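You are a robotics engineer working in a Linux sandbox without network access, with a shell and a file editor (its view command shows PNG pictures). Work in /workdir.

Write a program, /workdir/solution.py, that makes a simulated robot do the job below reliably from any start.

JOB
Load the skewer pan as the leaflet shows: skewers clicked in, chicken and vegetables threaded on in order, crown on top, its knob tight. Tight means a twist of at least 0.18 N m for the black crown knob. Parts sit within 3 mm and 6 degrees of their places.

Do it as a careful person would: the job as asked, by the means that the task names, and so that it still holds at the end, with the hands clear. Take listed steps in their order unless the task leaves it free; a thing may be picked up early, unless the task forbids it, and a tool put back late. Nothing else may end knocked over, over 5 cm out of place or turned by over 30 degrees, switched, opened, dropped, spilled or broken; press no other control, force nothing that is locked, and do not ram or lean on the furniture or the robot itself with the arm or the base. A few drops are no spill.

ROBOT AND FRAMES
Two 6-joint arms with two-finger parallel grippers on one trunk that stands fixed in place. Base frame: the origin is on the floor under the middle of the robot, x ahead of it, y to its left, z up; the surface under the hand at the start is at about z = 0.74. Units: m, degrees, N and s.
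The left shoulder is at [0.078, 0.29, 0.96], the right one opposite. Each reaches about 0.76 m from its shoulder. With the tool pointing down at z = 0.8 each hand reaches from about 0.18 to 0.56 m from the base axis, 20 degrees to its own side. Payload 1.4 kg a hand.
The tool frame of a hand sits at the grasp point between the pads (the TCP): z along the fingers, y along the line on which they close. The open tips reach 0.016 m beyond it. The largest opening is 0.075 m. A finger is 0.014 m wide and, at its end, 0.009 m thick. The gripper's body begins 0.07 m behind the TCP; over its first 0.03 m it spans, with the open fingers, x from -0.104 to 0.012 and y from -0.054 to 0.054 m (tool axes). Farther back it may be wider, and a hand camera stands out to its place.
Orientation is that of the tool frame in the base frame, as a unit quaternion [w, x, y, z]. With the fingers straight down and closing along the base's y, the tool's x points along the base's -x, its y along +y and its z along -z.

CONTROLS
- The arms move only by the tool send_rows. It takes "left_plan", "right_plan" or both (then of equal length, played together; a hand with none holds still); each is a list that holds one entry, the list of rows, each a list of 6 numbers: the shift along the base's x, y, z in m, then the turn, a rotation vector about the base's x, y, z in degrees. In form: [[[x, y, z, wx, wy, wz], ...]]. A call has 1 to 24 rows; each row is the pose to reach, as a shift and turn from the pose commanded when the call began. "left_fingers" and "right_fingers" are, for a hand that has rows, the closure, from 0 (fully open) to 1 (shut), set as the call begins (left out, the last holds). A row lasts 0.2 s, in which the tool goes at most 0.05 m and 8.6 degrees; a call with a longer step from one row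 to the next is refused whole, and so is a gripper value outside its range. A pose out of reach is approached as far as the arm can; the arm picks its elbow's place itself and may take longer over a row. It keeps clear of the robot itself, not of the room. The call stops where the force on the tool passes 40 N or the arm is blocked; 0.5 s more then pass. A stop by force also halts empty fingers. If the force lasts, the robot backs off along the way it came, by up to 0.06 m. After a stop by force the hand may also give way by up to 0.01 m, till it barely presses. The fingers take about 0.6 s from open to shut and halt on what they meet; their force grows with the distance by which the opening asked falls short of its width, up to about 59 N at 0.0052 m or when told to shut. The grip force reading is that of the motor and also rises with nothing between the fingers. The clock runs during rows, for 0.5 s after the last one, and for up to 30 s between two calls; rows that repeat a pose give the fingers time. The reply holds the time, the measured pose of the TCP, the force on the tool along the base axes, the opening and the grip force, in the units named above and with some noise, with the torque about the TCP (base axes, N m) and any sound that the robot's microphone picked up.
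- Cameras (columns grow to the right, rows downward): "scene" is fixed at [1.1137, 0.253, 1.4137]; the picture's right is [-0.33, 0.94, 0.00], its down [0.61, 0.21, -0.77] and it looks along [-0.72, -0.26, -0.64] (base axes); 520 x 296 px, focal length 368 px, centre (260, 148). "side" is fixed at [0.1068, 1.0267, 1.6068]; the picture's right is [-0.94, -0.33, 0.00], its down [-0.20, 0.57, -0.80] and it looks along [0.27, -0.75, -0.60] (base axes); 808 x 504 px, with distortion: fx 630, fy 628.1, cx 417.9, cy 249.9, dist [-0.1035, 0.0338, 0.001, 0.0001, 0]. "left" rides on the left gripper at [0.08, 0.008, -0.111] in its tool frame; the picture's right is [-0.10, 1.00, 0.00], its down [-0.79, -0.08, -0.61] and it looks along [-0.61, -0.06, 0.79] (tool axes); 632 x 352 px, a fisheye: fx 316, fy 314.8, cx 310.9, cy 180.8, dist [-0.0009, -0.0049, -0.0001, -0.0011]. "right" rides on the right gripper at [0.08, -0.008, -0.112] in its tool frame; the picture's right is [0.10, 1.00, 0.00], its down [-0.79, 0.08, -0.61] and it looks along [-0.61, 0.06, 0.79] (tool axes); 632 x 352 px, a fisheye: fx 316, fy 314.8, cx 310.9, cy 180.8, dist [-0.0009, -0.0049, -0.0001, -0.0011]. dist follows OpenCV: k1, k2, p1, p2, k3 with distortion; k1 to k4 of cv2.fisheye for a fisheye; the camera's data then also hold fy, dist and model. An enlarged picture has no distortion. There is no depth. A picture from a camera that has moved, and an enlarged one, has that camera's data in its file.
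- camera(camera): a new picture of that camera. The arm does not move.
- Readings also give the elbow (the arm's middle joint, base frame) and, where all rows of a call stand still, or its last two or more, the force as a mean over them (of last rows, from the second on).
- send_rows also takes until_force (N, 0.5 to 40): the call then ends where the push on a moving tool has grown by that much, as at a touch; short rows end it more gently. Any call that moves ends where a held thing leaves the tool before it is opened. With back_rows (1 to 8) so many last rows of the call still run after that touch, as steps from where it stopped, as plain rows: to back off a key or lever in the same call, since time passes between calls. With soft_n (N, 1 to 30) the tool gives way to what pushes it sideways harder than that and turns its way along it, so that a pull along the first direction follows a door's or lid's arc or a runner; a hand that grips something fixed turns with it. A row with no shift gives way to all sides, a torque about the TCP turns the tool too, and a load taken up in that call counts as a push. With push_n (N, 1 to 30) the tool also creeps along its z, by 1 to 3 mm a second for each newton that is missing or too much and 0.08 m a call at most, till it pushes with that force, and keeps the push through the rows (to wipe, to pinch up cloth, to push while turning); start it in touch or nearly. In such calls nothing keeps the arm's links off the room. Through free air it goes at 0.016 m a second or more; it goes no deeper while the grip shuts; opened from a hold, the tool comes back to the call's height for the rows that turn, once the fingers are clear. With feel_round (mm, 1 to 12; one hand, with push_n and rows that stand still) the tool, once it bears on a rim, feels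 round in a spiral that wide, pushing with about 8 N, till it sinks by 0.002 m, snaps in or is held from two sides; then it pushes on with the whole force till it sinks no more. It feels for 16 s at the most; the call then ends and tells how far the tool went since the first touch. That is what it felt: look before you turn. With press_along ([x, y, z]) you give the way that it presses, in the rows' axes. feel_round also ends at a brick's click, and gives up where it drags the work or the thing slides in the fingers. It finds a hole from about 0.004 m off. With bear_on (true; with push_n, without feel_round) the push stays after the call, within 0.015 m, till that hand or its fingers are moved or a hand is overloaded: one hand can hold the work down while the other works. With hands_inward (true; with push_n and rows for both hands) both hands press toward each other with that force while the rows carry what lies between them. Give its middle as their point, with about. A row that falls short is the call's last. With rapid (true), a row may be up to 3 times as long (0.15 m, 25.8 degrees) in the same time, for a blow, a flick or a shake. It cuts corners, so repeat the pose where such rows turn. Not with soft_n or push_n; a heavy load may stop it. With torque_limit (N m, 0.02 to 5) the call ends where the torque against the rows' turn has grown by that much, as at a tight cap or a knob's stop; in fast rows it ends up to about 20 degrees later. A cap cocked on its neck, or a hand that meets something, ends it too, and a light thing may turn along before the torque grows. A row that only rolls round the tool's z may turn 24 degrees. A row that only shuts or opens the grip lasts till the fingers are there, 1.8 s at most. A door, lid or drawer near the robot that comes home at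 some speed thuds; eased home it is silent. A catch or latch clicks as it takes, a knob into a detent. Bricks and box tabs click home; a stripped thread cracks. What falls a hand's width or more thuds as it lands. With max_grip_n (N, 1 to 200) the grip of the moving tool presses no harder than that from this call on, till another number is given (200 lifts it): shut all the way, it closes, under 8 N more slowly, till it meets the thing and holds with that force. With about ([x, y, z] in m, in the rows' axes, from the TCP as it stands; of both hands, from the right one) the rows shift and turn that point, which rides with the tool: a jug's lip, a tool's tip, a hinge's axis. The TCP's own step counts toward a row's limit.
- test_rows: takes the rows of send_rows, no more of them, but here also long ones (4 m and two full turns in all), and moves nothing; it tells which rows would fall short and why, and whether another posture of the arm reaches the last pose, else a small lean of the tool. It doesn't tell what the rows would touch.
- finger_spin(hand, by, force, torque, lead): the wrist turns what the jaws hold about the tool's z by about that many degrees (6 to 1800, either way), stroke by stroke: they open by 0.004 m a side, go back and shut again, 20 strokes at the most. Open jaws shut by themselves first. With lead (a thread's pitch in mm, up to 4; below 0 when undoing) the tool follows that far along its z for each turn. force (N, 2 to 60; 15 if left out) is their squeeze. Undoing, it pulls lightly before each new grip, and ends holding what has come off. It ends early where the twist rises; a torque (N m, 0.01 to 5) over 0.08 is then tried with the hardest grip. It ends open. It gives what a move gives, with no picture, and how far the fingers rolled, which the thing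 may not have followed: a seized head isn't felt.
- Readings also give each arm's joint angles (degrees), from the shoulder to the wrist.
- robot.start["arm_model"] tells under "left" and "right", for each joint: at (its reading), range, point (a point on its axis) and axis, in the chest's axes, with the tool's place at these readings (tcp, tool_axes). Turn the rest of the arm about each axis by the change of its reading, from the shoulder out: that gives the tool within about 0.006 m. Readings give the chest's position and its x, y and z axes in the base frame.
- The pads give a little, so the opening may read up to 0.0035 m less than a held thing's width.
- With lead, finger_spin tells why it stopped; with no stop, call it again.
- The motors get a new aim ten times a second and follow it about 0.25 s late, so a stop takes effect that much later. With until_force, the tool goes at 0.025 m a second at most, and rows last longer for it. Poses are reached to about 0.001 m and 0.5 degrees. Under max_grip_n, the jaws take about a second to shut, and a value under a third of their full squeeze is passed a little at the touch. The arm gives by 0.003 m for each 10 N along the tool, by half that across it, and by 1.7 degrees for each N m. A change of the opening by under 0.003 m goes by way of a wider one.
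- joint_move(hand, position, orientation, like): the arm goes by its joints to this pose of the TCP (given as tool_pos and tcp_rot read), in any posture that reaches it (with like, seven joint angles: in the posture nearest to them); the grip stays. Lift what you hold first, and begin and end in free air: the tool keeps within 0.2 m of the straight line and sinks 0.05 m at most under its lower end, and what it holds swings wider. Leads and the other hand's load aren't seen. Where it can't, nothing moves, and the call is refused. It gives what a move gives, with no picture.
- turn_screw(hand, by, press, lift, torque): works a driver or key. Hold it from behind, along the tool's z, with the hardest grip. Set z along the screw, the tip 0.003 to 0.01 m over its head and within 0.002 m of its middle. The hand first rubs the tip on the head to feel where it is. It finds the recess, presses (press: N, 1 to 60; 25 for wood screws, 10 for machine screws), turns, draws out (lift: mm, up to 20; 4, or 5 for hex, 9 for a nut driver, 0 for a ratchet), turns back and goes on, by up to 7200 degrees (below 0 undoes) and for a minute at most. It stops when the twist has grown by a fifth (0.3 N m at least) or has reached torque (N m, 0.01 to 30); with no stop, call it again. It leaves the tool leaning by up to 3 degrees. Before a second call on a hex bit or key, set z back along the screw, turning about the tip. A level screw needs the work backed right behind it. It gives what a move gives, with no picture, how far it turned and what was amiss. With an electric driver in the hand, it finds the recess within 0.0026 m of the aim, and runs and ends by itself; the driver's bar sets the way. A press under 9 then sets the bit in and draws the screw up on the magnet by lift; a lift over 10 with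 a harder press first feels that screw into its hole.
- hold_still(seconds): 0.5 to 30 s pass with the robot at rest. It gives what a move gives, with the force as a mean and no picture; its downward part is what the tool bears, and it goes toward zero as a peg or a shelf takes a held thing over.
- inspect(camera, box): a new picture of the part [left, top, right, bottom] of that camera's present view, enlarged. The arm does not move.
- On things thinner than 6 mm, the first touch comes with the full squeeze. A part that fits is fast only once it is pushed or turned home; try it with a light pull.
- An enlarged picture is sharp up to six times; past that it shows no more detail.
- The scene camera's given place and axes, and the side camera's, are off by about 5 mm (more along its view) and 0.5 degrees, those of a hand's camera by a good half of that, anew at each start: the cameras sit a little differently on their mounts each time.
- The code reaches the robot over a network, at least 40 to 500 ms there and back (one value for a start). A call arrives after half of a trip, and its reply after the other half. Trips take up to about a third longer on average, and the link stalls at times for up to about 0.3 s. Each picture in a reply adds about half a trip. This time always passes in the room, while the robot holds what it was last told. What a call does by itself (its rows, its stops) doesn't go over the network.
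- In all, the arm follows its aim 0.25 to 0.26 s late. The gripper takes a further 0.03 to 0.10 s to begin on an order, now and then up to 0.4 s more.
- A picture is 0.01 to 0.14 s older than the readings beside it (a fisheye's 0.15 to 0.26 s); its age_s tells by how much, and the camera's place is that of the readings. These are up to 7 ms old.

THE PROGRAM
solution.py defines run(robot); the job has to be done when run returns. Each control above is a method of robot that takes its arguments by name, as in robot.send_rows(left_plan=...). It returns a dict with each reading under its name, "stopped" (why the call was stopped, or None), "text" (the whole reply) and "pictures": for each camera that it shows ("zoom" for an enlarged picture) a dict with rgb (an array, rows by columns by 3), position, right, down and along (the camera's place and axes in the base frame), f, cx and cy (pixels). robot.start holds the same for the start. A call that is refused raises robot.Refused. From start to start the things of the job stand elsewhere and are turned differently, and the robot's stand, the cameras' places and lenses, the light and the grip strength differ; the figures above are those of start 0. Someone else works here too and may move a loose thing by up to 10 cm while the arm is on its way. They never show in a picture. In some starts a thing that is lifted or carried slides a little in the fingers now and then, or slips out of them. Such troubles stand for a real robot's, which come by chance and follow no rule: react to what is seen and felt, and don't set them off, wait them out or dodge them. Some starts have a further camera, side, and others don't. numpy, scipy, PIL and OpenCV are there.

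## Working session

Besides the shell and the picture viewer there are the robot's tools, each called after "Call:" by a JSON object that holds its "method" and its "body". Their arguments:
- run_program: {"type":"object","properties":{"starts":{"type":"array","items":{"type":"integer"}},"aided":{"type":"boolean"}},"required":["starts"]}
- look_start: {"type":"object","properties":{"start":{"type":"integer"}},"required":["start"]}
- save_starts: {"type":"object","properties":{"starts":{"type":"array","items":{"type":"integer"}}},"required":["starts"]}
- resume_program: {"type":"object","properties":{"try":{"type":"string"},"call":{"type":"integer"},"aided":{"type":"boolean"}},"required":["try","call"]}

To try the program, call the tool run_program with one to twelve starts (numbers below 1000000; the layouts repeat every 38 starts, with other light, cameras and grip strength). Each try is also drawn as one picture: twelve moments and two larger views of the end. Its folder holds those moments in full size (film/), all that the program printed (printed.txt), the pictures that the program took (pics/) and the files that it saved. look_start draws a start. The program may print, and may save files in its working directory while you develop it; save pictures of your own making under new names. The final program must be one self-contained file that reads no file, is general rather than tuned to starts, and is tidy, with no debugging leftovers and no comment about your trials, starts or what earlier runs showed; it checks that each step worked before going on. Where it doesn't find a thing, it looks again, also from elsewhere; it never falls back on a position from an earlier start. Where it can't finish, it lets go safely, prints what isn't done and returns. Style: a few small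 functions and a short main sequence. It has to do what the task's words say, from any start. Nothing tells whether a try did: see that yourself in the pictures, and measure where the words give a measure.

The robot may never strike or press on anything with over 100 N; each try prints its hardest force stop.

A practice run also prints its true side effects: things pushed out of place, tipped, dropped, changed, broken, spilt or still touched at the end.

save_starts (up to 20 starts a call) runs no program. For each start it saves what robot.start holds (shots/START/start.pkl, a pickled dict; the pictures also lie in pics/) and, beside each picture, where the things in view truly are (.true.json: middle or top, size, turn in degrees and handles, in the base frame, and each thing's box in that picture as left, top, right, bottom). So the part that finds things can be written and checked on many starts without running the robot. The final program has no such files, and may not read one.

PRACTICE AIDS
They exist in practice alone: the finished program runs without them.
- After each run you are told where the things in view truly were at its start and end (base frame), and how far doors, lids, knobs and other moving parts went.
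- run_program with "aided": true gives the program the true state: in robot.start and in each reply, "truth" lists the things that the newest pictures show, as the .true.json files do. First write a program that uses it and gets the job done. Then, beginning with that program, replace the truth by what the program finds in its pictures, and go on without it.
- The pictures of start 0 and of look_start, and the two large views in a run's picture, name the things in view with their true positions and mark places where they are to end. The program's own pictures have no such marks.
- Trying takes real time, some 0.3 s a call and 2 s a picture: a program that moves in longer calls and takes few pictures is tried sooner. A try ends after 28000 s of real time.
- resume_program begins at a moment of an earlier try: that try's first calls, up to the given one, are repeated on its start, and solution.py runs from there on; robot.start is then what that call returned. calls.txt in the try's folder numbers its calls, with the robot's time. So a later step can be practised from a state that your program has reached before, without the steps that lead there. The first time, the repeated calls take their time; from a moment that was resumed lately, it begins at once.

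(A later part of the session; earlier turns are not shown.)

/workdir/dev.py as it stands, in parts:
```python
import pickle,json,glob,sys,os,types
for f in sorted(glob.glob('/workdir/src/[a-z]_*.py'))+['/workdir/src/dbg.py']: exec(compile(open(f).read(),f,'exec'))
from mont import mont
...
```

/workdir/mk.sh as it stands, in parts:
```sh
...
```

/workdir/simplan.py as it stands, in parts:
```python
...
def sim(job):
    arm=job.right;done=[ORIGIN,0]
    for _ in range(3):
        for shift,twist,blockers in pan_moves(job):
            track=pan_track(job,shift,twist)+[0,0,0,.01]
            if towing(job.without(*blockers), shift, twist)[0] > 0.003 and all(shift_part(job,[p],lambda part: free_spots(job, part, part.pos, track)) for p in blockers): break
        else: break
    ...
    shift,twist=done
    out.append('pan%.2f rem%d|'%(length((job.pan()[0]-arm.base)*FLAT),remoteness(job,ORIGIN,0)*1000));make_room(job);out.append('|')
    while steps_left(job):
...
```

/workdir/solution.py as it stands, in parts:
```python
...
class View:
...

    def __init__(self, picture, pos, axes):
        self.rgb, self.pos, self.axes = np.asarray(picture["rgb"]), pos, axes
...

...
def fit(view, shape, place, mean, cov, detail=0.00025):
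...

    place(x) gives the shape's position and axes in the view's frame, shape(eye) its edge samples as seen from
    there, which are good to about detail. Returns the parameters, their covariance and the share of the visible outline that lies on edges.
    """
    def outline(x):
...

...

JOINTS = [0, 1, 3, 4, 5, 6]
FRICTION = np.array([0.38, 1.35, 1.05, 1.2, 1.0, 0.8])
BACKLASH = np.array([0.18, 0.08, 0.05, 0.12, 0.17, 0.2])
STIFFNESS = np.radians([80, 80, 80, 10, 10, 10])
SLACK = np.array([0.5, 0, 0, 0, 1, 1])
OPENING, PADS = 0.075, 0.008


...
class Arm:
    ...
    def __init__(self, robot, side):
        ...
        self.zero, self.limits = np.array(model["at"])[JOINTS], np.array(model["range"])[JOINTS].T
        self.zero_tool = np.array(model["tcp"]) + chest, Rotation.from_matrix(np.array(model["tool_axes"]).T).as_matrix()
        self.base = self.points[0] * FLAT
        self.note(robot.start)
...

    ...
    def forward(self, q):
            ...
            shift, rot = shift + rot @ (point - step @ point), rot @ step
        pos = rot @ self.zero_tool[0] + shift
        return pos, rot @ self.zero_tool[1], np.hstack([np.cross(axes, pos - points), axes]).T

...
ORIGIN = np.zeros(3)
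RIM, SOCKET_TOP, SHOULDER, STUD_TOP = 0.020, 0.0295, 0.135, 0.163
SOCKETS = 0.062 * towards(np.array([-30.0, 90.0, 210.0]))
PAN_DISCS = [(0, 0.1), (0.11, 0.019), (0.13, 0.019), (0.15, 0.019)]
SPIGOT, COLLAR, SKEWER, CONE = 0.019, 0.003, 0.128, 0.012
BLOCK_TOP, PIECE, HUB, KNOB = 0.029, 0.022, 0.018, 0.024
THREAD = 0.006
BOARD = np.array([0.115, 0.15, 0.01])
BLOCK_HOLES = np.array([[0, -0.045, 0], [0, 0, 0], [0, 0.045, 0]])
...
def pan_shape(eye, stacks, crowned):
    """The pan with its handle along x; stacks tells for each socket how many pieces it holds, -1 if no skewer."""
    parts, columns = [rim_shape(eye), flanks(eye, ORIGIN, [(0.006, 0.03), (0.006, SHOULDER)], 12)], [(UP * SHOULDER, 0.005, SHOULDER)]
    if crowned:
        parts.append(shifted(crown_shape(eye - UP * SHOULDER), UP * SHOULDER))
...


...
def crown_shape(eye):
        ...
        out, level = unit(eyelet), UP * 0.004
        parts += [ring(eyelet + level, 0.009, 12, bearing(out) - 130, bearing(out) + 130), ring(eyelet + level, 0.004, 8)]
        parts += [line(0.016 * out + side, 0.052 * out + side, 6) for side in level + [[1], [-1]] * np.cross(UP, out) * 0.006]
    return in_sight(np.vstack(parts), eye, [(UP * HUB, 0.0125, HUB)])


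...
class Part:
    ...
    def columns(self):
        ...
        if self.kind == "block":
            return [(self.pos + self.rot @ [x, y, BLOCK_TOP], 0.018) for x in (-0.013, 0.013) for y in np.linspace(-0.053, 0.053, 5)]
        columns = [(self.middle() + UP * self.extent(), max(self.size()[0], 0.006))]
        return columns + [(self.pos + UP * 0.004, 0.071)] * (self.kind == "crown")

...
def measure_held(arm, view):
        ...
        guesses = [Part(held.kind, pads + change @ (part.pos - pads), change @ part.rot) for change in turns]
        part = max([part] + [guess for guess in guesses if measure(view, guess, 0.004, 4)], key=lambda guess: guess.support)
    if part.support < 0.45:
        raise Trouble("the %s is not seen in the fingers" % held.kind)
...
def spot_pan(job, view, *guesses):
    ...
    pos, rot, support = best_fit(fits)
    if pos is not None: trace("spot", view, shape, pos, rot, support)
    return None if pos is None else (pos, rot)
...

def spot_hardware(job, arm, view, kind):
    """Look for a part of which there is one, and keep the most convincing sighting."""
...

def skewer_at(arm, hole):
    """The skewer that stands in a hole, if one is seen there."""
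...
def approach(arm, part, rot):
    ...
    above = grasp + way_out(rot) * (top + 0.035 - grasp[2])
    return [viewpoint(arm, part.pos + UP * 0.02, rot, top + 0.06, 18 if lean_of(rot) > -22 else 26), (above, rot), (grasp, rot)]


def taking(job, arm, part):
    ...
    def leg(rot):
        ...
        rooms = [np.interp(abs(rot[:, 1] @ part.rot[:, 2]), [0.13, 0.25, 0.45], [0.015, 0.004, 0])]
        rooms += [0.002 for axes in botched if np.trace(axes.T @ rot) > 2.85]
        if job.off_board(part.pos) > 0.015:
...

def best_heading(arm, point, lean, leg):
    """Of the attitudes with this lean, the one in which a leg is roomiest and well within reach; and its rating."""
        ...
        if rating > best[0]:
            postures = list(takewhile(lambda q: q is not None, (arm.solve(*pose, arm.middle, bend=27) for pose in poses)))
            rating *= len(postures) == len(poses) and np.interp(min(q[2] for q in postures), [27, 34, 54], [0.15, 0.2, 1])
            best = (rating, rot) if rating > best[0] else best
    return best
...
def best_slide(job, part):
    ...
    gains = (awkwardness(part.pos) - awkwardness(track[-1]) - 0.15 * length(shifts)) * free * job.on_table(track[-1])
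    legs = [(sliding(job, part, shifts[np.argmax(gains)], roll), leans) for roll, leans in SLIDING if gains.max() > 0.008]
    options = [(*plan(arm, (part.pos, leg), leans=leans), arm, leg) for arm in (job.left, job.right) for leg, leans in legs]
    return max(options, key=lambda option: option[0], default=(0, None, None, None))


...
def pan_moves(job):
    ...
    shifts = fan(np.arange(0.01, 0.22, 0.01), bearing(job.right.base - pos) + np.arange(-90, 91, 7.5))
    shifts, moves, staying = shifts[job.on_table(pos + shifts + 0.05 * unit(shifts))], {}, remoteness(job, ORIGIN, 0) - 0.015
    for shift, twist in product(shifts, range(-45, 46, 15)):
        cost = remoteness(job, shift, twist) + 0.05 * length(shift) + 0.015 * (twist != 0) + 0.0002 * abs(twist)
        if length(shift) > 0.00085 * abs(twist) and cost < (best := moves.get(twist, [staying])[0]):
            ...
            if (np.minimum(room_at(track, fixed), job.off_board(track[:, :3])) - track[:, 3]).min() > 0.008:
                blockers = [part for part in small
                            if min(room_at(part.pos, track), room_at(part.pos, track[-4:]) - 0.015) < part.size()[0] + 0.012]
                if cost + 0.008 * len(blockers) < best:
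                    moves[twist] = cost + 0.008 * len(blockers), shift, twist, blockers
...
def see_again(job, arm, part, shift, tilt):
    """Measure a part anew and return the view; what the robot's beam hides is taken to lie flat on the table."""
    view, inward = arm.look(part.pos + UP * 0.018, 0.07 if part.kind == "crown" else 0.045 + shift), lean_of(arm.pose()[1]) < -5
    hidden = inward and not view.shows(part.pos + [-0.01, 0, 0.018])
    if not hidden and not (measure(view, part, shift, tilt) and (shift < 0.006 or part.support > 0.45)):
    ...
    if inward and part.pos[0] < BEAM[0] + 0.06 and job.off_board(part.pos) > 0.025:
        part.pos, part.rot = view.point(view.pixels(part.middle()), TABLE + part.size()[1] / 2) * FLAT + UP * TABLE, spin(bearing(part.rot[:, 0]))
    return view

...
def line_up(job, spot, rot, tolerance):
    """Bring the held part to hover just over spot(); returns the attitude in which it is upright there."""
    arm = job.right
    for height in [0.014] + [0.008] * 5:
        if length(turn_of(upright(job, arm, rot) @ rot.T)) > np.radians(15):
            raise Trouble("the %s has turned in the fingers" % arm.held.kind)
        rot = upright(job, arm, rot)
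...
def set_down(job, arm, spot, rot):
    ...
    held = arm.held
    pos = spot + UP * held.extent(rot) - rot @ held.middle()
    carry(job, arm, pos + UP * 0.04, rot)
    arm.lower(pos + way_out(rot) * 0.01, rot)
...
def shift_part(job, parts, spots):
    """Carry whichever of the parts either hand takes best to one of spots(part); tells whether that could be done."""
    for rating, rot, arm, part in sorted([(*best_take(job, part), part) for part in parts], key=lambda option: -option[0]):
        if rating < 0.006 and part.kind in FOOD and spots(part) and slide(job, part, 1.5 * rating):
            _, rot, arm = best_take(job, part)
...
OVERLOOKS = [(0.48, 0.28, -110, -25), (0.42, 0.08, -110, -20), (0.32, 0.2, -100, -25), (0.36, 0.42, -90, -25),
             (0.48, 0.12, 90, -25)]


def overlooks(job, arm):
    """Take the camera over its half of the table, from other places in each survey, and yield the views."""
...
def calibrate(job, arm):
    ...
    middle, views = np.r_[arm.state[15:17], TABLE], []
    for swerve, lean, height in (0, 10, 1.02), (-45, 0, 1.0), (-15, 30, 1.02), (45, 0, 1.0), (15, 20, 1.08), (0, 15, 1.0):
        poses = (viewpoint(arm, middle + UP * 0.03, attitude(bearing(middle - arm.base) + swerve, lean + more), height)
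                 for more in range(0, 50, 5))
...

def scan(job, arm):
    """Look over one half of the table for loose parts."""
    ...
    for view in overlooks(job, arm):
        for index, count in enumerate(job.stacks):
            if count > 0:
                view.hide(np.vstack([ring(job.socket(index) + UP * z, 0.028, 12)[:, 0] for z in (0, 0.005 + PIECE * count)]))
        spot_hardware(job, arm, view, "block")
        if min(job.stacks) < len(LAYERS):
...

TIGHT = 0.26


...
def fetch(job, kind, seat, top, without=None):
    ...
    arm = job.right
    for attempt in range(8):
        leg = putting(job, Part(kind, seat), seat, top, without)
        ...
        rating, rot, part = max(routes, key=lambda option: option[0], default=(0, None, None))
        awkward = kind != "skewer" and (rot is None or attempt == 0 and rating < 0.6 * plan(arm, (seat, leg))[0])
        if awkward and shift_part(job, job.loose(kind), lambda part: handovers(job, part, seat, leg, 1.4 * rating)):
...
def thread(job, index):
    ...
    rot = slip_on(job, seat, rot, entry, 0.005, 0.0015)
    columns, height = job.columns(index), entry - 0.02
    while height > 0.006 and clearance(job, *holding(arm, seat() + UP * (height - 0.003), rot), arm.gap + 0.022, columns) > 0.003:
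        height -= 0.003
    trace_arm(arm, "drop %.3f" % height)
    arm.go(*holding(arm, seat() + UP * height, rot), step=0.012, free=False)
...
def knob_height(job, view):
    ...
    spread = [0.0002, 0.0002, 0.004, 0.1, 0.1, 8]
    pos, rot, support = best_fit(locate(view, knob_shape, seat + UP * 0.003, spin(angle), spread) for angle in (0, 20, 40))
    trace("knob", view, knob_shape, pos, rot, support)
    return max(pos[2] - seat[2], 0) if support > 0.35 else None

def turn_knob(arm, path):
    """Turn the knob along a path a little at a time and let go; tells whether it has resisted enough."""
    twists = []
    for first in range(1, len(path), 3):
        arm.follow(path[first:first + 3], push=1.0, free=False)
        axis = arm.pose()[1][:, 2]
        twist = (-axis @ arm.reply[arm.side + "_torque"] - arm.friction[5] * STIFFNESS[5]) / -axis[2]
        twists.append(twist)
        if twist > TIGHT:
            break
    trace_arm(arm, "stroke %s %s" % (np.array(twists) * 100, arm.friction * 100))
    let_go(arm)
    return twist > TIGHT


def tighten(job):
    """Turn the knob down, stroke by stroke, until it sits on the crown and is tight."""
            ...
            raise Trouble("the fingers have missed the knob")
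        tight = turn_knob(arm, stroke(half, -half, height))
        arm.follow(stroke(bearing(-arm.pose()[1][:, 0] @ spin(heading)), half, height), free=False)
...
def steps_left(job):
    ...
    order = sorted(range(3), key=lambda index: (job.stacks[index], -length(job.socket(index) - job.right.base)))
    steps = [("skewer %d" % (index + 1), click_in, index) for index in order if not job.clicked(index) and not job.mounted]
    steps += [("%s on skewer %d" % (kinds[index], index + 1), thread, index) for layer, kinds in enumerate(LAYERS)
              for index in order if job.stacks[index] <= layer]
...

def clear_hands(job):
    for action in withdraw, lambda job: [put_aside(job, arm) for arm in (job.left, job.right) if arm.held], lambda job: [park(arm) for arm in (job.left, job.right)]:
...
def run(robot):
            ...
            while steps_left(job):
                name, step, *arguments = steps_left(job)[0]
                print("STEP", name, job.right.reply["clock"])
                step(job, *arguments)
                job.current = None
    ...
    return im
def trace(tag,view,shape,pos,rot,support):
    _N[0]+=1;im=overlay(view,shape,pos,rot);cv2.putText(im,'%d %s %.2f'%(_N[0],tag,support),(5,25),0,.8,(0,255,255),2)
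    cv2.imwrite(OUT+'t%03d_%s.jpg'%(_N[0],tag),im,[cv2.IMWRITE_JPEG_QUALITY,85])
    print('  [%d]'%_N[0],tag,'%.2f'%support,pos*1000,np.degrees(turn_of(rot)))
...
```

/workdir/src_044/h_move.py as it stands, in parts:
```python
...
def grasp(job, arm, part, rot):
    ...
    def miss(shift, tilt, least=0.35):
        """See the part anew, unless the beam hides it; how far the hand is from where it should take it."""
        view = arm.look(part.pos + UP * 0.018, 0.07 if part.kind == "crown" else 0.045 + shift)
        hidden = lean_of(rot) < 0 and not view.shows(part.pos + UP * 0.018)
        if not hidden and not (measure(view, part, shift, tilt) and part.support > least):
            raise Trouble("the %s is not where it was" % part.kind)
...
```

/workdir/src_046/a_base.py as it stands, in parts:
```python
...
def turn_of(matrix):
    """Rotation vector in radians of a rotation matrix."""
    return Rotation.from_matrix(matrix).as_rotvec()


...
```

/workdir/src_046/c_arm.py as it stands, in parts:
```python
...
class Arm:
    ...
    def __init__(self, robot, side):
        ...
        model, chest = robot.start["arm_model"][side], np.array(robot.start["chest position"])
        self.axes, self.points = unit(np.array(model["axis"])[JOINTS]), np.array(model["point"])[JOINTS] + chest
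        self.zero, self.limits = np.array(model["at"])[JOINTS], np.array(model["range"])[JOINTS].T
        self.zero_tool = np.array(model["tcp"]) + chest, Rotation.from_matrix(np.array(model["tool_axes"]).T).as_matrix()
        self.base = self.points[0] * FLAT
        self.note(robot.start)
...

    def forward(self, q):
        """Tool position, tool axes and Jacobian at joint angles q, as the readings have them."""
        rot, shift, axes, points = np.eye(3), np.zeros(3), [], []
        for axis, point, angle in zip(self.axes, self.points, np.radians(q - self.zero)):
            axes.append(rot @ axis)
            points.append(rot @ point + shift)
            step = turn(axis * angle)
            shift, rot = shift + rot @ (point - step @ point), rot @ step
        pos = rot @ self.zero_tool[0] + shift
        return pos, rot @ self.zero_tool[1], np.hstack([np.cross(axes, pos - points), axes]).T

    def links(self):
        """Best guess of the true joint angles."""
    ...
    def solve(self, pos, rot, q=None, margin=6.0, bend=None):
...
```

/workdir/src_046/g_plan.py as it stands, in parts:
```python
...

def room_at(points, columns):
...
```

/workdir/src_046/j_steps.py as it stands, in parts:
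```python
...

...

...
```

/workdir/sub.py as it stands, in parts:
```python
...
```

```bash
cd /workdir; cat > ed10.py <<'E'
from sub import *
sub('b_','''    there, which are good to about detail. Returns the parameters, their covariance and the share of the visible outline that lies on edges.
''','''    there, which are good to about detail. Returns the parameters, their covariance and their support: the share
    of the visible outline that lies on edges.
''')
sub('c_','''        self.zero_tool = np.array(model["tcp"]) + chest, Rotation.from_matrix(np.array(model["tool_axes"]).T).as_matrix()
''','''        self.zero_pos = np.array(model["tcp"]) + chest
        self.zero_rot = Rotation.from_matrix(np.array(model["tool_axes"]).T).as_matrix()
''')
sub('c_','self.zero_tool[0]','self.zero_pos');sub('c_','self.zero_tool[1]','self.zero_rot')
sub('c_','''JOINTS = [0, 1, 3, 4, 5, 6]
FRICTION = np.array([0.38, 1.35, 1.05, 1.2, 1.0, 0.8])
BACKLASH = np.array([0.18, 0.08, 0.05, 0.12, 0.17, 0.2])
STIFFNESS = np.radians([80, 80, 80, 10, 10, 10])
SLACK = np.array([0.5, 0, 0, 0, 1, 1])
OPENING, PADS = 0.075, 0.008
''','''# The readings that belong to moving joints; for each its friction and play in degrees, and its N m per degree.
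JOINTS = [0, 1, 3, 4, 5, 6]
FRICTION = np.array([0.38, 1.35, 1.05, 1.2, 1.0, 0.8])
BACKLASH = np.array([0.18, 0.08, 0.05, 0.12, 0.17, 0.2])
STIFFNESS = np.radians([80, 80, 80, 10, 10, 10])
# A small detour that takes up the play of the joints which hardly move on the way down.
SLACK = np.array([0.5, 0, 0, 0, 1, 1])
# The widest opening, and how far beyond the TCP the pads take hold.
OPENING, PADS = 0.075, 0.008
''')
sub('d_','''    parts, columns = [rim_shape(eye), flanks(eye, ORIGIN, [(0.006, 0.03), (0.006, SHOULDER)], 12)], [(UP * SHOULDER, 0.005, SHOULDER)]
''','''    parts = [rim_shape(eye), flanks(eye, ORIGIN, [(0.006, 0.03), (0.006, SHOULDER)], 12)]
    columns = [(UP * SHOULDER, 0.005, SHOULDER)]
''')
sub('d_','''        parts += [ring(eyelet + level, 0.009, 12, bearing(out) - 130, bearing(out) + 130), ring(eyelet + level, 0.004, 8)]
        parts += [line(0.016 * out + side, 0.052 * out + side, 6) for side in level + [[1], [-1]] * np.cross(UP, out) * 0.006]
''','''        sides = level + [[1], [-1]] * np.cross(UP, out) * 0.006
        parts += [ring(eyelet + level, 0.009, 12, bearing(out) - 130, bearing(out) + 130)]
        parts += [ring(eyelet + level, 0.004, 8)] + [line(0.016 * out + side, 0.052 * out + side, 6) for side in sides]
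''')
sub('d_','''            return [(self.pos + self.rot @ [x, y, BLOCK_TOP], 0.018) for x in (-0.013, 0.013) for y in np.linspace(-0.053, 0.053, 5)]
''','''            return [(self.pos + self.rot @ [x, y, BLOCK_TOP], 0.018)
                    for x in (-0.013, 0.013) for y in np.linspace(-0.053, 0.053, 5)]
''')
sub('d_','''RIM, SOCKET_TOP,''','''# Heights in the pan, and its sockets and the discs that cover it with its handle along x.
RIM, SOCKET_TOP,''')
sub('d_','''SPIGOT, COLLAR, SKEWER, CONE =''','''# A skewer's length under its collar, the collar, its length from there up, and its point.
SPIGOT, COLLAR, SKEWER, CONE =''')
sub('d_','''BLOCK_TOP, PIECE, HUB, KNOB = 0.029, 0.022, 0.018, 0.024
THREAD = 0.006
''','''# Heights of the skewers' block, a piece of food, the crown's hub and the knob, and the knob's way on its thread.
BLOCK_TOP, PIECE, HUB, KNOB, THREAD = 0.029, 0.022, 0.018, 0.024, 0.006
''')
sub('e_','''        part = max([part] + [guess for guess in guesses if measure(view, guess, 0.004, 4)], key=lambda guess: guess.support)
''','''        guesses = [guess for guess in guesses if measure(view, guess, 0.004, 4)]
        part = max([part] + guesses, key=lambda guess: guess.support)
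''')
cut('f_','def spot_hardware','def skewer_at','''def variants(kind, pos, rot):
    """A sighting, and those that could be mistaken for it: the block slid lengthwise, the knob turned."""
    if kind == "block":
        return [Part(kind, pos + rot[:, 1] * shift, rot) for shift in (0, -0.02, 0.02)]
    return [Part(kind, pos, rot @ spin(angle)) for angle in ((0, -20, 20) if kind == "knob" else (0,))]


def spot_hardware(job, arm, view, kind):
    """Look for a part of which there is one, and keep the most convincing sighting."""
    (height, period, radius), best = HARDWARE[kind], max([0.42] + [part.support for part in job.loose(kind)])
    if best >= 0.7:
        return
    chart = Chart(view, height)
    for pos, rot in chart.matches(Part(kind, ORIGIN).shape, period, likeness(job, chart, kind), 0.35):
        close = arm.look(pos + UP * height, radius) if radius else view
        for part in variants(kind, pos, rot):
            measure(close, part, 0.005 if kind == "block" else 0.003, 1)
            outline = part.shape(UP + 0.001)[:, 0] @ part.rot.T + part.pos
            part.support *= sample(close.clear, close.pixels(outline)).mean()
            part.support -= kind == "knob" and max(unevenness(close, part.pos + UP * KNOB) - 0.13, 0)
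            if part.support > best:
                job.parts, best = [other for other in job.parts if other.kind != kind] + [part], part.support


''')
sub('f_','''    if pos is not None: trace("spot"''','''    trace("spot"''')
sub('dbg','''def trace(tag,view,shape,pos,rot,support):
''','''def trace(tag,view,shape,pos,rot,support):
    if pos is None: return
''')
sub('g_','''    return [viewpoint(arm, part.pos + UP * 0.02, rot, top + 0.06, 18 if lean_of(rot) > -22 else 26), (above, rot), (grasp, rot)]
''','''    look = viewpoint(arm, part.pos + UP * 0.02, rot, top + 0.06, 18 if lean_of(rot) > -22 else 26)
    return [look, (above, rot), (grasp, rot)]
''')
sub('g_','''            postures = list(takewhile(lambda q: q is not None, (arm.solve(*pose, arm.middle, bend=27) for pose in poses)))
            rating *= len(postures) == len(poses) and np.interp(min(q[2] for q in postures), [27, 34, 54], [0.15, 0.2, 1])
            best =''','''            rating *= ease(arm, poses)
            best =''')
sub('g_','''def best_heading(''','''def ease(arm, poses):
    """From 0, if a pose is out of reach, to 1, if the elbow is well bent in all of them."""
    postures = list(takewhile(lambda q: q is not None, (arm.solve(*pose, arm.middle, bend=27) for pose in poses)))
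    return len(postures) == len(poses) and np.interp(min(q[2] for q in postures), [27, 34, 54], [0.15, 0.2, 1])


def best_heading(''')
sub('g_','''    legs = [(sliding(job, part, shifts[np.argmax(gains)], roll), leans) for roll, leans in SLIDING if gains.max() > 0.008]
    options = [(*plan(arm, (part.pos, leg), leans=leans), arm, leg) for arm in (job.left, job.right) for leg, leans in legs]
    return max(options, key=lambda option: option[0], default=(0, None, None, None))
''','''    if gains.max() <= 0.008:
        return 0, None, None, None
    legs = [(sliding(job, part, shifts[np.argmax(gains)], roll), leans) for roll, leans in SLIDING]
    return max(((*plan(arm, (part.pos, leg), leans=leans), arm, leg)
                for arm in (job.left, job.right) for leg, leans in legs), key=lambda option: option[0])
''')
sub('g_','''    shifts, moves, staying = shifts[job.on_table(pos + shifts + 0.05 * unit(shifts))], {}, remoteness(job, ORIGIN, 0) - 0.015
    for shift, twist in product(shifts, range(-45, 46, 15)):
''','''    moves, staying = {}, remoteness(job, ORIGIN, 0) - 0.015
    for shift, twist in product(shifts[job.on_table(pos + shifts + 0.05 * unit(shifts))], range(-45, 46, 15)):
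''')
sub('g_','''                blockers = [part for part in small
                            if min(room_at(part.pos, track), room_at(part.pos, track[-4:]) - 0.015) < part.size()[0] + 0.012]
''','''                track[-len(PAN_DISCS):, 3] += 0.015
                blockers = [part for part in small if room_at(part.pos, track) < part.size()[0] + 0.012]
''')
sub('h_','''    view, inward = arm.look(part.pos + UP * 0.018, 0.07 if part.kind == "crown" else 0.045 + shift), lean_of(arm.pose()[1]) < -5
''','''    view = arm.look(part.pos + UP * 0.018, 0.07 if part.kind == "crown" else 0.045 + shift)
    inward = lean_of(arm.pose()[1]) < -5
''')
sub('h_','''        part.pos, part.rot = view.point(view.pixels(part.middle()), TABLE + part.size()[1] / 2) * FLAT + UP * TABLE, spin(bearing(part.rot[:, 0]))
''','''        part.pos = at_height(view.point(view.pixels(part.middle()), TABLE + part.size()[1] / 2), TABLE)
        part.rot = spin(bearing(part.rot[:, 0]))
''')
sub('h_','''    for rating, rot, arm, part in sorted([(*best_take(job, part), part) for part in parts], key=lambda option: -option[0]):
''','''    options = [(*best_take(job, part), part) for part in parts]
    for rating, rot, arm, part in sorted(options, key=lambda option: -option[0]):
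''')
sub('h_','''    pos = spot + UP * held.extent(rot) - rot @ held.middle()
''','''    pos = spot + UP * (held.extent(rot) + SPIGOT * (held.kind == "skewer")) - rot @ held.middle()
''')
sub('i_','''    for swerve, lean, height in (0, 10, 1.02), (-45, 0, 1.0), (-15, 30, 1.02), (45, 0, 1.0), (15, 20, 1.08), (0, 15, 1.0):
''','''    for swerve, lean, height in PAN_VIEWS:
''')
sub('i_','''             (0.48, 0.12, 90, -25)]
''','''             (0.48, 0.12, 90, -25)]
# Views of the pan: the hand's heading beside the way from its shoulder, its lean and its height.
PAN_VIEWS = [(0, 10, 1.02), (-45, 0, 1.0), (-15, 30, 1.02), (45, 0, 1.0), (15, 20, 1.08), (0, 15, 1.0)]
''')
sub('i_','''        for index, count in enumerate(job.stacks):
            if count > 0:
                view.hide(np.vstack([ring(job.socket(index) + UP * z, 0.028, 12)[:, 0] for z in (0, 0.005 + PIECE * count)]))
''','''        hide_stacks(job, view)
''')
sub('i_','''def scan(job, arm):''','''def hide_stacks(job, view):
    for index, count in enumerate(job.stacks):
        if count > 0:
            ends = [job.socket(index) + UP * height for height in (0, 0.005 + PIECE * count)]
            view.hide(np.vstack([ring(end, 0.028, 12)[:, 0] for end in ends]))


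def scan(job, arm):''')
sub('i_','''    arm = job.right
    for swerve in 0, -40, 40:
        poses = (viewpoint(arm, point, attitude(bearing(point - arm.base) + swerve, lean), 0.95) for lean in range(0, 50, 5))
''','''    arm = job.right
    for heading in bearing(point - arm.base) + np.array([0, -40, 40]):
        poses = (viewpoint(arm, point, attitude(heading, lean), 0.95) for lean in range(0, 50, 5))
''')
sub('j_','''    columns, height = job.columns(index), entry - 0.02
    while height > 0.006 and clearance(job, *holding(arm, seat() + UP * (height - 0.003), rot), arm.gap + 0.022, columns) > 0.003:
        height -= 0.003
''','''    columns, height, gap = job.columns(index), entry - 0.02, arm.gap + 0.022
    while height > 0.006 and clearance(job, *holding(arm, seat() + UP * (height - 0.003), rot), gap, columns) > 0.003:
        height -= 0.003
''')
sub('j_','''    pos, rot, support = best_fit(locate(view, knob_shape, seat + UP * 0.003, spin(angle), spread) for angle in (0, 20, 40))
''','''    fits = [locate(view, knob_shape, seat + UP * 0.003, spin(angle), spread) for angle in (0, 20, 40)]
    pos, rot, support = best_fit(fits)
''')
sub('j_','''    steps = [("skewer %d" % (index + 1), click_in, index) for index in order if not job.clicked(index) and not job.mounted]
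''','''    steps = [("skewer %d" % (index + 1), click_in, index) for index in order if not (job.clicked(index) or job.mounted)]
''')
sub('j_','''TIGHT = 0.26
''','''# The twist in N m at which the knob is left: the 0.18 asked for, and a margin for the friction in the reading.
TIGHT = 0.34
''')
cut('j_','def turn_knob','def tighten','''def turn_knob(arm, path):
    """Turn the knob along a path, in shorter steps once it resists, and let go; tells whether it is tight."""
    twist = 0.0
    while path and twist < TIGHT:
        count = 3 if twist < TIGHT / 3 else 1
        arm.follow(path[:count], push=1.0, free=False)
        path, axis = path[count:], arm.pose()[1][:, 2]
        twist = (-axis @ arm.reply[arm.side + "_torque"] - arm.friction[5] * STIFFNESS[5]) / -axis[2]
        trace_twist(twist)
    trace_arm(arm, "stroke %s" % trace_twist(None))
    let_go(arm)
    return twist >= TIGHT


''')
sub('j_','turn_knob(arm, stroke(half, -half, height))','turn_knob(arm, stroke(half, -half, height)[1:])')
cut('j_','def clear_hands',None,'''def free_hands(job):
    for arm in job.left, job.right:
        if arm.held:
            put_aside(job, arm)


def park_hands(job):
    for arm in job.left, job.right:
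        park(arm)


def work(job):
    """See how things stand and go on from there to the end."""
    take_stock(job)
    while steps_left(job):
        name, step, *arguments = steps_left(job)[0]
        trace_step(job, name)
        step(job, *arguments)
        job.current = None


def attempt(action, job):
    """Tells whether an action went through, and prints why if it did not."""
    try:
        action(job)
    except Exception as trouble:
        trace_trouble(trouble)
        print("Setback:", trouble)
        return False
    return True


def run(robot):
    robot = trace_robot(robot)
    job, setbacks = Job(robot), Counter()
    while steps_left(job) and setbacks[len(steps_left(job))] < 5 and not attempt(work, job):
        setbacks[len(steps_left(job))] += 1
        job.surveys += 1
    for action in withdraw, free_hands, park_hands:
        attempt(action, job)
    undone = ", ".join(name for name, *_ in steps_left(job))
    print("Not done: " + undone if undone else "The pan is loaded.")
''')
sub('j_','''        name, step, *arguments = steps_left(job)[0]
        trace_step(job, name)
''','''        _, step, *arguments = steps_left(job)[0]
        trace_step(job, _)
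''')
sub('j_','for attempt in range(8):','for count in range(8):');sub('j_','or attempt == 0 and','or count == 0 and')
sub('dbg','TRUE={}','''TRUE={}
TW=[]
def trace_twist(t):
    if t is not None: return TW.append(t)
    out=np.round(np.array(TW)*100).astype(int).tolist();TW.clear();return out
def trace_step(job,name): print('STEP',name,job.right.reply['clock'])
def trace_robot(robot): return Spy(robot)
def trace_trouble(e):
    import traceback
    if not isinstance(e,Trouble): print('CRASH',traceback.format_exc())
    print('TROUBLE',e)''')
E
python ed10.py
cat > final.py <<'E'
# builds the tidy file from src/ without the traces
import re,glob,ast,sys
s=''.join(open(f).read() for f in sorted(glob.glob('/workdir/src/[a-z]_*.py')))
s=''.join(l for l in s.splitlines(True) if not re.match(r'\s+(robot = )?trace(_\w+)?\(',l))
assert 'trace' not in s.replace('np.trace','');t=ast.parse(s)
names={n.id for n in ast.walk(t) if isinstance(n,ast.Name) and isinstance(n.ctx,ast.Load)}|{n.attr for n in ast.walk(t) if isinstance(n,ast.Attribute) and isinstance(n.ctx,ast.Load)}
for n in ast.walk(t):
    if isinstance(n,(ast.FunctionDef,ast.ClassDef)) and n.name not in names and n.name not in('run','__init__'): print('unused',n.name)
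    if isinstance(n,(ast.Import,ast.ImportFrom)):
        for a in n.names:
            if (a.asname or a.name) not in names: print('unused import',a.name)
    if isinstance(n,ast.Attribute) and isinstance(n.ctx,ast.Store) and n.attr not in names: print('unused attr',n.attr)
    if isinstance(n,ast.FunctionDef):
        ld={m.id for m in ast.walk(n) if isinstance(m,ast.Name) and isinstance(m.ctx,ast.Load)}
        for m in ast.walk(n):
            v=m.id if isinstance(m,ast.Name) and isinstance(m.ctx,ast.Store) else m.arg if isinstance(m,ast.arg) else None
            if v and v not in ld and v not in('_','self','eye'): print('unused var',n.name,v)
for n in t.body:
    if isinstance(n,ast.Assign):
        for m in ast.walk(n):
            if isinstance(m,ast.Name) and isinstance(m.ctx,ast.Store) and m.id not in names: print('unused const',m.id)
for i,l in enumerate(s.split('\n'),1):
    if len(l)>120: print('long',i,l)
open(sys.argv[1] if len(sys.argv)>1 else '/workdir/solution.py','w').write(s);print(s.count('\n'),'lines')
E
python final.py /tmp/final_test.py; ./mk.sh
```

```text
unused var knob_height rot
unused attr heard
unused attr heard
unused attr heard
1948 lines
```

```bash
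cd /workdir; python - <<'E'
from sub import *
sub('j_','''    pos, rot, support = best_fit(fits)
    trace("knob", view, knob_shape, pos, rot, support)''','''    pos, _, support = best_fit(fits)
    trace("knob", view, knob_shape, pos, _, support)''')
sub('j_','< 5 and not attempt','< 6 and not attempt')
E
./mk.sh; cat exp.py | wc -c; sed -n 1,200p dev.py | grep -nE "^def|exec|import" ; timeout 400 python simplan.py 046_start152 046_start187 2>&1 | tail -5 | cut -c1-400
```

```text
0
1:import pickle,json,glob,sys,os,types
2:for f in sorted(glob.glob('/workdir/src/[a-z]_*.py'))+['/workdir/src/dbg.py']: exec(compile(open(f).read(),f,'exec'))
3:from mont import mont
6:def truth(i):
11:def start(i): return pickle.load(open(f'/workdir/shots/{i}/start.pkl','rb'))
12:def load(f):
17:def mkarm(side,i=0):
20:def views(run):
33:def ortho(v,c,half,n=400):
36:def mkjob(i):
45:def runjob(run,n=1):
50:def drawjob(job,extra=[]):
57:def trace(*a): pass
58:def trace_tint(*a): pass
59:def trace_peaks(*a): pass
046_start152 187s  kno10>15 (s60 t0) pan0.47 rem0| | ske25, ske15, ske10, squ30, Lchi10>10 chi30, cou20, car25, Lcou5>-20 cou25, Lchi10>10 chi25, Lcou10>10 cou30, squ15, Lcar25>20 car25, Lchi40>40 chi25, Lcar10>15 car25, Lsqu10>10 squ10, cro15, kno15,
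046_start187 153s  kno10>10 (s50 t0) pan0.47 rem0| | ske25, ske10, ske10, squ10>-10 squ25, chi20, cou30, car25, cou30, chi35, Lcou10>10 cou25, squ10>-10 squ15, Lcar10>10 car20, Lchi10>10 chi25, Lcar30>25 car15, Lsqu10>10 squ20, cro15, no knob is found within reach
```

```bash
cd /workdir; sed -n 36,56p dev.py; cat > t2.py <<'E'
from simplan import *
job=runjob('046_start187')
try: sim(job)
except Trouble as e: print(e)
pickle.dump(([(p.kind,p.pos,p.rot) for p in job.parts],job.right.state,job.stacks,job.mounted,job.places),open('/tmp/st.pkl','wb'))
k=job.loose('knob')[0];seat=job.pan()[0]+UP*(SHOULDER+HUB)
leg=putting(job,Part('knob',seat),seat,TABLE+.21)
import builtins;P=builtins.print
P('knob',k.pos*1000,'pan',job.pan()[0]*1000,job.right.state[17],[ (p.kind,p.pos*1000) for p in job.parts])
P('route',route(job,k,seat,leg)[0],'take',best_take(job,k)[0],'deliver',plan(job.right,(seat,leg))[0],'spots',np.array(free_spots(job,k,HANDOVER))*1000, handovers(job,k,seat,leg,0))
E
time timeout 500 python t2.py
```

```text
def mkjob(i):
    st=start(i);st['arm_model'],st['chest position']=_M;T=truth(i)
    sk=sorted([t for t in T if 'steel' in t['name']],key=lambda t:-t['centre'][1])
    st['truth']=[t for t in T if 'steel' not in t['name']]+sk
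    robot=types.SimpleNamespace(start=st);job=Job(robot);job.parts=true_parts(robot)
    c,yaw=pan_truth({'truth':[t for t in T if t['name']=='skewer pan']})
    for A in job.left,job.right: A.state[15:]=[*c[:2],yaw]
    return job
print=_print
def runjob(run,n=1):
    d=pickle.load(open(f'/workdir/runs/{run}/survey{n}.pkl','rb'));i=int(run.split('start')[1])%38
    st=start(i);st['arm_model'],st['chest position']=_M;job=Job(types.SimpleNamespace(start=st))
    job.parts=[Part(*p[:3]) for p in d['parts']];job.left.state,job.right.state=d['states']
    job.places=[job.pan()[0][:2]]+[p.pos[:2] for p in job.parts];return job
def drawjob(job,extra=[]):
    im=np.full((400,640,3),90,np.uint8);px=lambda p:(int(320-p[1]*500),int(440-p[0]*500))
    for b in job.loose('board'): [cv2.circle(im,px(p),1,(255,255,255),-1) for p in board_shape(0)[:,0]@b.rot.T+b.pos]
    for c in job.columns(): cv2.circle(im,px(c),int(c[3]*500),(0,255,255),1)
    for c in extra: cv2.circle(im,px(c),int(c[3]*500) if len(c)>3 else 4,(255,0,255),1)
    return im
_trace=trace
no knob is found within reach
knob [390.00 -20.00 740.00] pan [473.75 -83.09 740.00] 273.16580225886594 [('block', array([308.63, -97.97, 741.69])), ('board', array([376.39, 215.68, 739.68])), ('knob', array([390.00, -20.00, 740.00]))]
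route 0.0003 take 0.0003 deliver 0.014167192945107892 spots [[330.00  20.00 740.00]
 [330.00 110.00 750.00]
 [280.00  20.00 740.00]
 [370.00 110.00 750.00]
 [410.00 110.00 750.00]
 [300.00 140.00 750.00]
 [340.00 150.00 750.00]
 [380.00 150.00 750.00]] [array([0.41, 0.11, 0.75]), array([0.34, 0.15, 0.75]), array([0.38, 0.15, 0.75]), array([0.33, 0.02, 0.74]), array([0.33, 0.11, 0.75]), array([0.28, 0.02, 0.74]), array([0.37, 0.11, 0.75]), array([0.30, 0.14, 0.75])]
real	2m45.293s
user	2m46.055s
sys	0m0.297s
```

```bash
cd /workdir; cat > t2.py <<'E'
from simplan import *
import builtins;P=builtins.print
job=runjob('046_start187')
k=job.loose('knob')[0]
P('knob',k.pos*1000,'pan',job.pan()[0]*1000,job.right.state[17])
shift,twist,blockers=pan_moves(job)[0];P(shift*1000,twist,[(b.kind,b.pos*1000) for b in blockers])
track=pan_track(job,shift,twist)+[0,0,0,.01]
P(np.array(free_spots(job,k,k.pos,track))*1000)
P(np.array(free_spots(job,k,HANDOVER))*1000)
cv2.imwrite('pics/m.png',cv2.resize(drawjob(job,list(track[-4:])+free_spots(job,k,k.pos,track)),None,fx=1.5,fy=1.5))
E
time timeout 500 python t2.py; grep -E "^plan|PARTS|wanted|found" runs/046_start187/log.txt | head -8 | cut -c1-330
```

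```text
knob [ 389.04 -181.62  739.88] pan [523.53 -87.78 740.00] 273.16580225886594
[-49.78   4.69  -0.00] 0 [('knob', array([ 389.04, -181.62,  739.88]))]
[[530.00  90.00 740.00]
 [540.00 130.00 740.00]
 [580.00 130.00 740.00]
 [390.00 300.00 750.00]
 [350.00 300.00 750.00]
 [430.00 320.00 750.00]]
[[ 390.00  -20.00  740.00]
 [ 380.00 -130.00  740.00]
 [ 530.00   80.00  740.00]
 [ 390.00 -180.00  740.00]
 [ 540.00  120.00  740.00]
 [ 360.00  310.00  750.00]
 [ 400.00  310.00  750.00]
 [ 330.00  270.00  750.00]]
PARTS 19 ['knob 0.77 t0 [ 389.0 -182.0]', 'bloc 0.75 t0 [309.0 -98.0]', 'squa 0.81 t18 2', 'cour 0.87 t0 3', 'carr 0.83 t2 2', 'crow 0.76 t0 13', 'skew 0.95 t0 3', 'skew 0.85 t0 3', 'skew 0.76 t0 48', 'carr 0.84 t3 0', 'squa 0.83 t20 3', 'chic 0.86 t5 3', 'carr 0.97 t1 4', 'cour 0.79 t3 3', 'cour 0.82 t2 7', 'boar 0.57 t0 [376.0
plan pass right [(10, 15)]
plan put [390.0 -20.0 740.0] [(10, 75)]
plan clutch [(20, 30)]
  wanted [473.8 -83.1 740.0] 273.2 t 233.6 p [522.3 -89.6 867.3] F [-1.5, -2.6, 5.3] gap 0.0115 []
  found [477.2 -84.4 740.0] -93.5 t 269.5 p [ 342.1 -143.2  999.9] F [7.9, 3.1, 5.6] gap 0.0336 []
plan pass left [(10, -30)]
plan put [540.0 120.0 740.0] [(10, -15)]
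real	0m2.888s
user	0m2.992s
sys	0m0.208s
```

```bash
cd /workdir; python - <<'E'
from sub import *
cut('j_','def move_pan','def make_room','''def tow(job, shift, twist):
    """Draw the pan by its post, or turn it by its rim, and find it again."""
    _, rot, leg = towing(job, shift, twist)
    clutch(job, rot, leg)
    arm, middle = job.right, job.pan()[0]
    trace_arm(arm, "wanted %s %.1f" % ((job.pan()[0] + shift) * 1000, arm.state[17] + twist))
    pos = arm.pose()[0]
    for share in 0.34, 0.67, 1:
        goal, axes = swung(middle + share * shift, pos + share * shift, rot, share * twist)
        arm.go(goal, axes, step=0.01, free=False)
    arm.go(goal + (goal - arm.pose()[0]) * FLAT, axes, step=0.01, free=False)
    trace_arm(arm, "drag", goal, axes)
    let_go(arm)
    arm.expect_pan(middle + shift, spin(twist) @ job.pan()[1], 0.01)
    rise(arm, TABLE + 0.2)
    find_pan(job)
    trace_arm(arm, "found %s %.1f" % (job.pan()[0] * 1000, arm.state[17]))


def next_tow(job):
    """The next move that lets the right arm reach the sockets better, once small parts are out of its way; or None."""
    for _ in range(6):
        for shift, twist, blockers in pan_moves(job):
            track = pan_track(job, shift, twist) + [0, 0, 0, 0.01]
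            if towing(job.without(*blockers), shift, twist)[0] > 0.003:
                if not blockers:
                    return shift, twist
                if shift_part(job, blockers, lambda part: free_spots(job, part, part.pos, track)):
                    break
        else:
            break
    return None


''')
sub('j_','''        for _ in range(3):
            if not move_pan(job):
                break
''','''        for move in islice(iter(lambda: next_tow(job), None), 3):
            tow(job, *move)
''')
sub('j_','''    arm, seat = job.right, lambda: job.next_seat(index)
''','''    if not any(job.stacks) and not job.right.held:
        make_room(job)
    arm, seat = job.right, lambda: job.next_seat(index)
''')
sub('h_','''            trace_plan("pass " + arm.side, [rot])
''','''            if part.kind not in FOOD:
                _, rot, arm = best_pass(job, part, goals) or (rating, rot, arm)
            trace_plan("pass " + arm.side, [rot])
''')
sub('g_','''def room_at(''','''def best_pass(job, part, goals):
    """Like best_take, for a hand that can also set the part upright on the first goal possible; None if there is none."""
    for goal in goals:
        legs = {arm: ((part.pos, taking(job, arm, part)), (goal, putting(job, part, goal, TABLE + 0.08, part)))
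                for arm in (job.left, job.right)}
        best = max(((*plan(arm, *stages), arm) for arm, stages in legs.items()), key=lambda option: option[0])
        if best[0] > 0.003:
            return best
    return None


def room_at(''')
s=open('simplan.py').read()
a=s.index('    for _ in range(3):');b=s.index("    out.append('pan%")
s=s[:a]+'''    for shift,twist in islice(iter(lambda: next_tow(job),None),3):
        arm.state[15:]+=[*shift[:2],twist];out.append('(s%d t%d)'%(length(shift)*1000,twist))
'''+s[b:]
s=s.replace("            i=a[0];","            if not any(job.stacks): make_room(job)\n            i=a[0];")
open('simplan.py','w').write(s)
E
cat > t3.py <<'E'
from simplan import *
import cProfile,pstats
job=runjob('046_start187')
cProfile.run('sim(job)','/tmp/prof');import builtins;builtins.print(' '.join(out))
pstats.Stats('/tmp/prof').sort_stats('tottime').print_stats(14)
E
time timeout 550 python t3.py | cut -c1-420
```

```text
Lkno30 >25 (s50 t0) pan0.47 rem0| | ske25 , ske10 , ske10 , squ10 >-10 squ25 , chi20 , cou30 , car25 , cou30 , chi35 , Lcou10 >5 cou25 , squ10 >-10 squ15 , Lcar10 >10 car20 , Lchi10 >10 chi25 , Lcar30 >25 car15 , Lsqu10 >10 squ20 , cro15 , kno35 ,
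Mon Dec 21 22:14:03 2026    /tmp/prof

         45605840 function calls (45605478 primitive calls) in 216.611 seconds

   Ordered by: internal time
   List reduced from 263 to 14 due to restriction <14>

   ncalls  tottime  percall  cumtime  percall filename:lineno(function)
   148647   33.821    0.000   85.088    0.001 /workdir/src/c_arm.py:70(forward)
    11909   16.822    0.001  181.632    0.015 /workdir/src/c_arm.py:93(solve)
   978926   16.616    0.000   16.616    0.000 {Rodrigues}
   148647   16.588    0.000   51.830    0.000 /workdir/src/a_base.py:31(turn_of)
    27450   15.466    0.001   21.120    0.001 /workdir/src/g_plan.py:99(clearance)
  1451203    9.994    0.000    9.994    0.000 {method 'reduce' of 'numpy.ufunc' objects}


real	3m37.818s
user	3m38.426s
sys	0m0.198s
```

```bash
cd /workdir; python - <<'E'
from sub import *
sub('a_','''    return Rotation.from_matrix(matrix).as_rotvec()
''','''    return cv2.Rodrigues(matrix)[0].ravel()
''')
cut('c_','    def forward','    def links','''    def forward(self, q):
        """Tool position, tool axes and Jacobian at joint angles q, as the readings have them."""
        frames = [np.eye(3)]
        for vector in self.axes * np.radians(q - self.zero)[:, None]:
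            frames.append(frames[-1] @ turn(vector))
        frames = np.array(frames[1:])
        levers = np.cumsum((frames @ self.spans[:, :, None])[::-1, :, 0], 0)[::-1].T
        axes = (frames @ self.axes[:, :, None])[:, :, 0].T
        speeds = axes[[1, 2, 0]] * levers[[2, 0, 1]] - axes[[2, 0, 1]] * levers[[1, 2, 0]]
        return self.shoulder + levers[:, 0], frames[-1] @ self.zero_rot, np.vstack([speeds, axes])

''')
sub('c_','''        self.axes, self.points = unit(np.array(model["axis"])[JOINTS]), np.array(model["point"])[JOINTS] + chest
''','''        points = np.vstack([np.array(model["point"])[JOINTS], model["tcp"]]) + chest
        self.axes, self.shoulder, self.spans = unit(np.array(model["axis"])[JOINTS]), points[0], np.diff(points, axis=0)
''')
sub('c_','''        self.zero_pos = np.array(model["tcp"]) + chest
''','')
sub('c_','self.base = self.points[0] * FLAT','self.base = self.shoulder * FLAT')
sub('c_','''            error = np.r_[pos - self.state[6:9] - at, turn_of(rot @ axes.T)]''','''            error = np.concatenate([pos - self.state[6:9] - at, turn_of(rot @ axes.T)])''')
E
cat > t4.py <<'E'
import time,glob,numpy as np,types
def ld(d):
    g={}
    for f in sorted(glob.glob(d+'/[a-c]_*.py')): exec(open(f).read(),g)
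    return g
import dev
st=dev.start(0);st['arm_model'],st['chest position']=dev._M
O,N=ld('src_046'),ld('src');r=types.SimpleNamespace(start=st)
a,b=O['Arm'](r,'right'),N['Arm'](r,'right');rng=np.random.default_rng(0);e=0
Q=a.q+rng.normal(0,25,(300,6))
for q in Q:
    e=max(e,*[np.abs(x-y).max() for x,y in zip(a.forward(q),b.forward(q))])
    R=a.forward(q)[1]@a.forward(Q[0])[1].T;e=max(e,np.abs(O['turn_of'](R)-N['turn_of'](R)).max())
print(e)
for A in a,b:
    t=time.time();s=[A.solve(*a.forward(q)[:2],A.middle) for q in Q];print(time.time()-t,sum(x is not None for x in s))
for v in ([1e-6,0,0],[2e-5,0,0],[1e-4,0,1e-5],[0,3.1415,0],[0,3.1,.2]): print(N['turn_of'](N['turn'](v)).tolist())
print(np.round(b.spans,3).tolist(),np.round(b.axes,2).tolist(),b.shoulder.tolist())
E
python t4.py
```

```text
8.881784197001252e-16
1.603947401046753 190
0.8934245109558105 190
[0.0, 0.0, 0.0]
[2.0000000827737027e-05, 0.0, 0.0]
[9.999999978217902e-05, 0.0, 9.999999978217901e-06]
[0.0, 3.1415000000003666, 0.0]
[-1.2268060649578033e-15, 3.100000000000002, 0.20000000000000007]
[[0.017, 0.01, 0.041], [0.057, 0.034, 0.256], [0.217, 0.128, 0.017], [0.035, 0.021, -0.073], [-0.034, -0.02, -0.036], [-0.043, 0.001, -0.131]] [[0.0, 0.0, 1.0], [-0.51, 0.86, 0.0], [-0.51, 0.86, 0.0], [-0.51, 0.86, 0.0], [-0.86, -0.51, -0.01], [0.01, 0.01, -1.0]] [0.059699999999999996, -0.3003, 0.9198]
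```

```bash
cd /workdir; rm -rf src_047; cp -r src src_047; cat > stress.py <<'E'
# offline planner stress: surveyed layouts, jittered, one thing moved
from simplan import *
import builtins,traceback;P=builtins.print
runs={}
for f in sorted(glob.glob('runs/0[2-4]*_start*/survey1.pkl')):
    r=f.split('/')[1]
    try: j=runjob(r)
    except Exception: continue
    if not j.missing() and j.loose('board') and j.loose('block'): runs[int(r.split('start')[1])%38]=r
def make(seed):
    rng=np.random.default_rng(seed);L=[l for l in sorted(runs) if l!=15];l=L[seed%len(L)];job=runjob(runs[l])
    a,d,c=rng.uniform(-3,3),rng.uniform(-.012,.012,3)*FLAT,np.array([.4,0,0])
    for p in job.parts: p.pos,p.rot=c+spin(a)@(p.pos-c)+d,spin(a)@p.rot
    job.right.state[15:17]=(c+spin(a)@(job.pan()[0]-c)+d)[:2];job.right.state[17]+=a
    job.places=[job.pan()[0][:2]]+[p.pos[:2] for p in job.parts];tag=''
    p=rng.choice(job.loose('knob','crown',*FOOD)+[None]*2)
    for _ in range(50):
        s=towards(rng.uniform(0,360))*rng.uniform(.04,.1)
        if p is None:
            tr=pan_track(job,s,0)[-4:]
            if (np.minimum(room_at(tr,columns_of(job.parts)),job.off_board(tr[:,:3]))-tr[:,3]).min()>.005: job.right.state[15:17]+=s[:2];tag='pan';break
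        elif room_at(p.pos+s,job.columns(p))>(.07 if p.kind=='crown' else .03) and abs(job.off_board(p.pos+s))>(.07 if p.kind=='crown' else .025) and job.on_table(p.pos+s*.5):
            p.pos=at_height(p.pos+s,TABLE+.01*(job.off_board(p.pos+s)<0));p.rot=spin(bearing(p.rot[:,0]));tag=p.kind;break
    job.places=[job.pan()[0][:2]]+[p.pos[:2] for p in job.parts]
    return job,'%d L%d %s'%(seed,l,tag)
if __name__=='__main__':
  P(len(runs),[l for l in range(38) if l not in runs],flush=True)
  for seed in eval(sys.argv[1]):
    job,tag=make(seed);out.clear();t=time.time();res='OK'
    try: sim(job)
    except Trouble as e: res='FAIL '+str(e)
    except Exception: res='CRASH '+traceback.format_exc()
    P(tag,res,'%ds'%(time.time()-t),''.join(o if o[0] in '>,' else ' '+o for o in out),flush=True)
E
./mk.sh; export OMP_NUM_THREADS=1 OPENBLAS_NUM_THREADS=1; (setsid nohup nice -n 19 python stress.py "range(0,200,2)" > stress_a.log 2>&1 &) ; (setsid nohup nice -n 19 python stress.py "range(1,200,2)" > stress_b.log 2>&1 &); (setsid nohup sh -c 'for i in $(seq 12); do sleep 400; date; top -bn1 | head -16 | tail -14; done' > top.log 2>&1 &); sleep 100; cat stress_?.log | cut -c1-300
```

```text
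bash: line 132: setsid: command not found
bash: line 132: setsid: command not found
```

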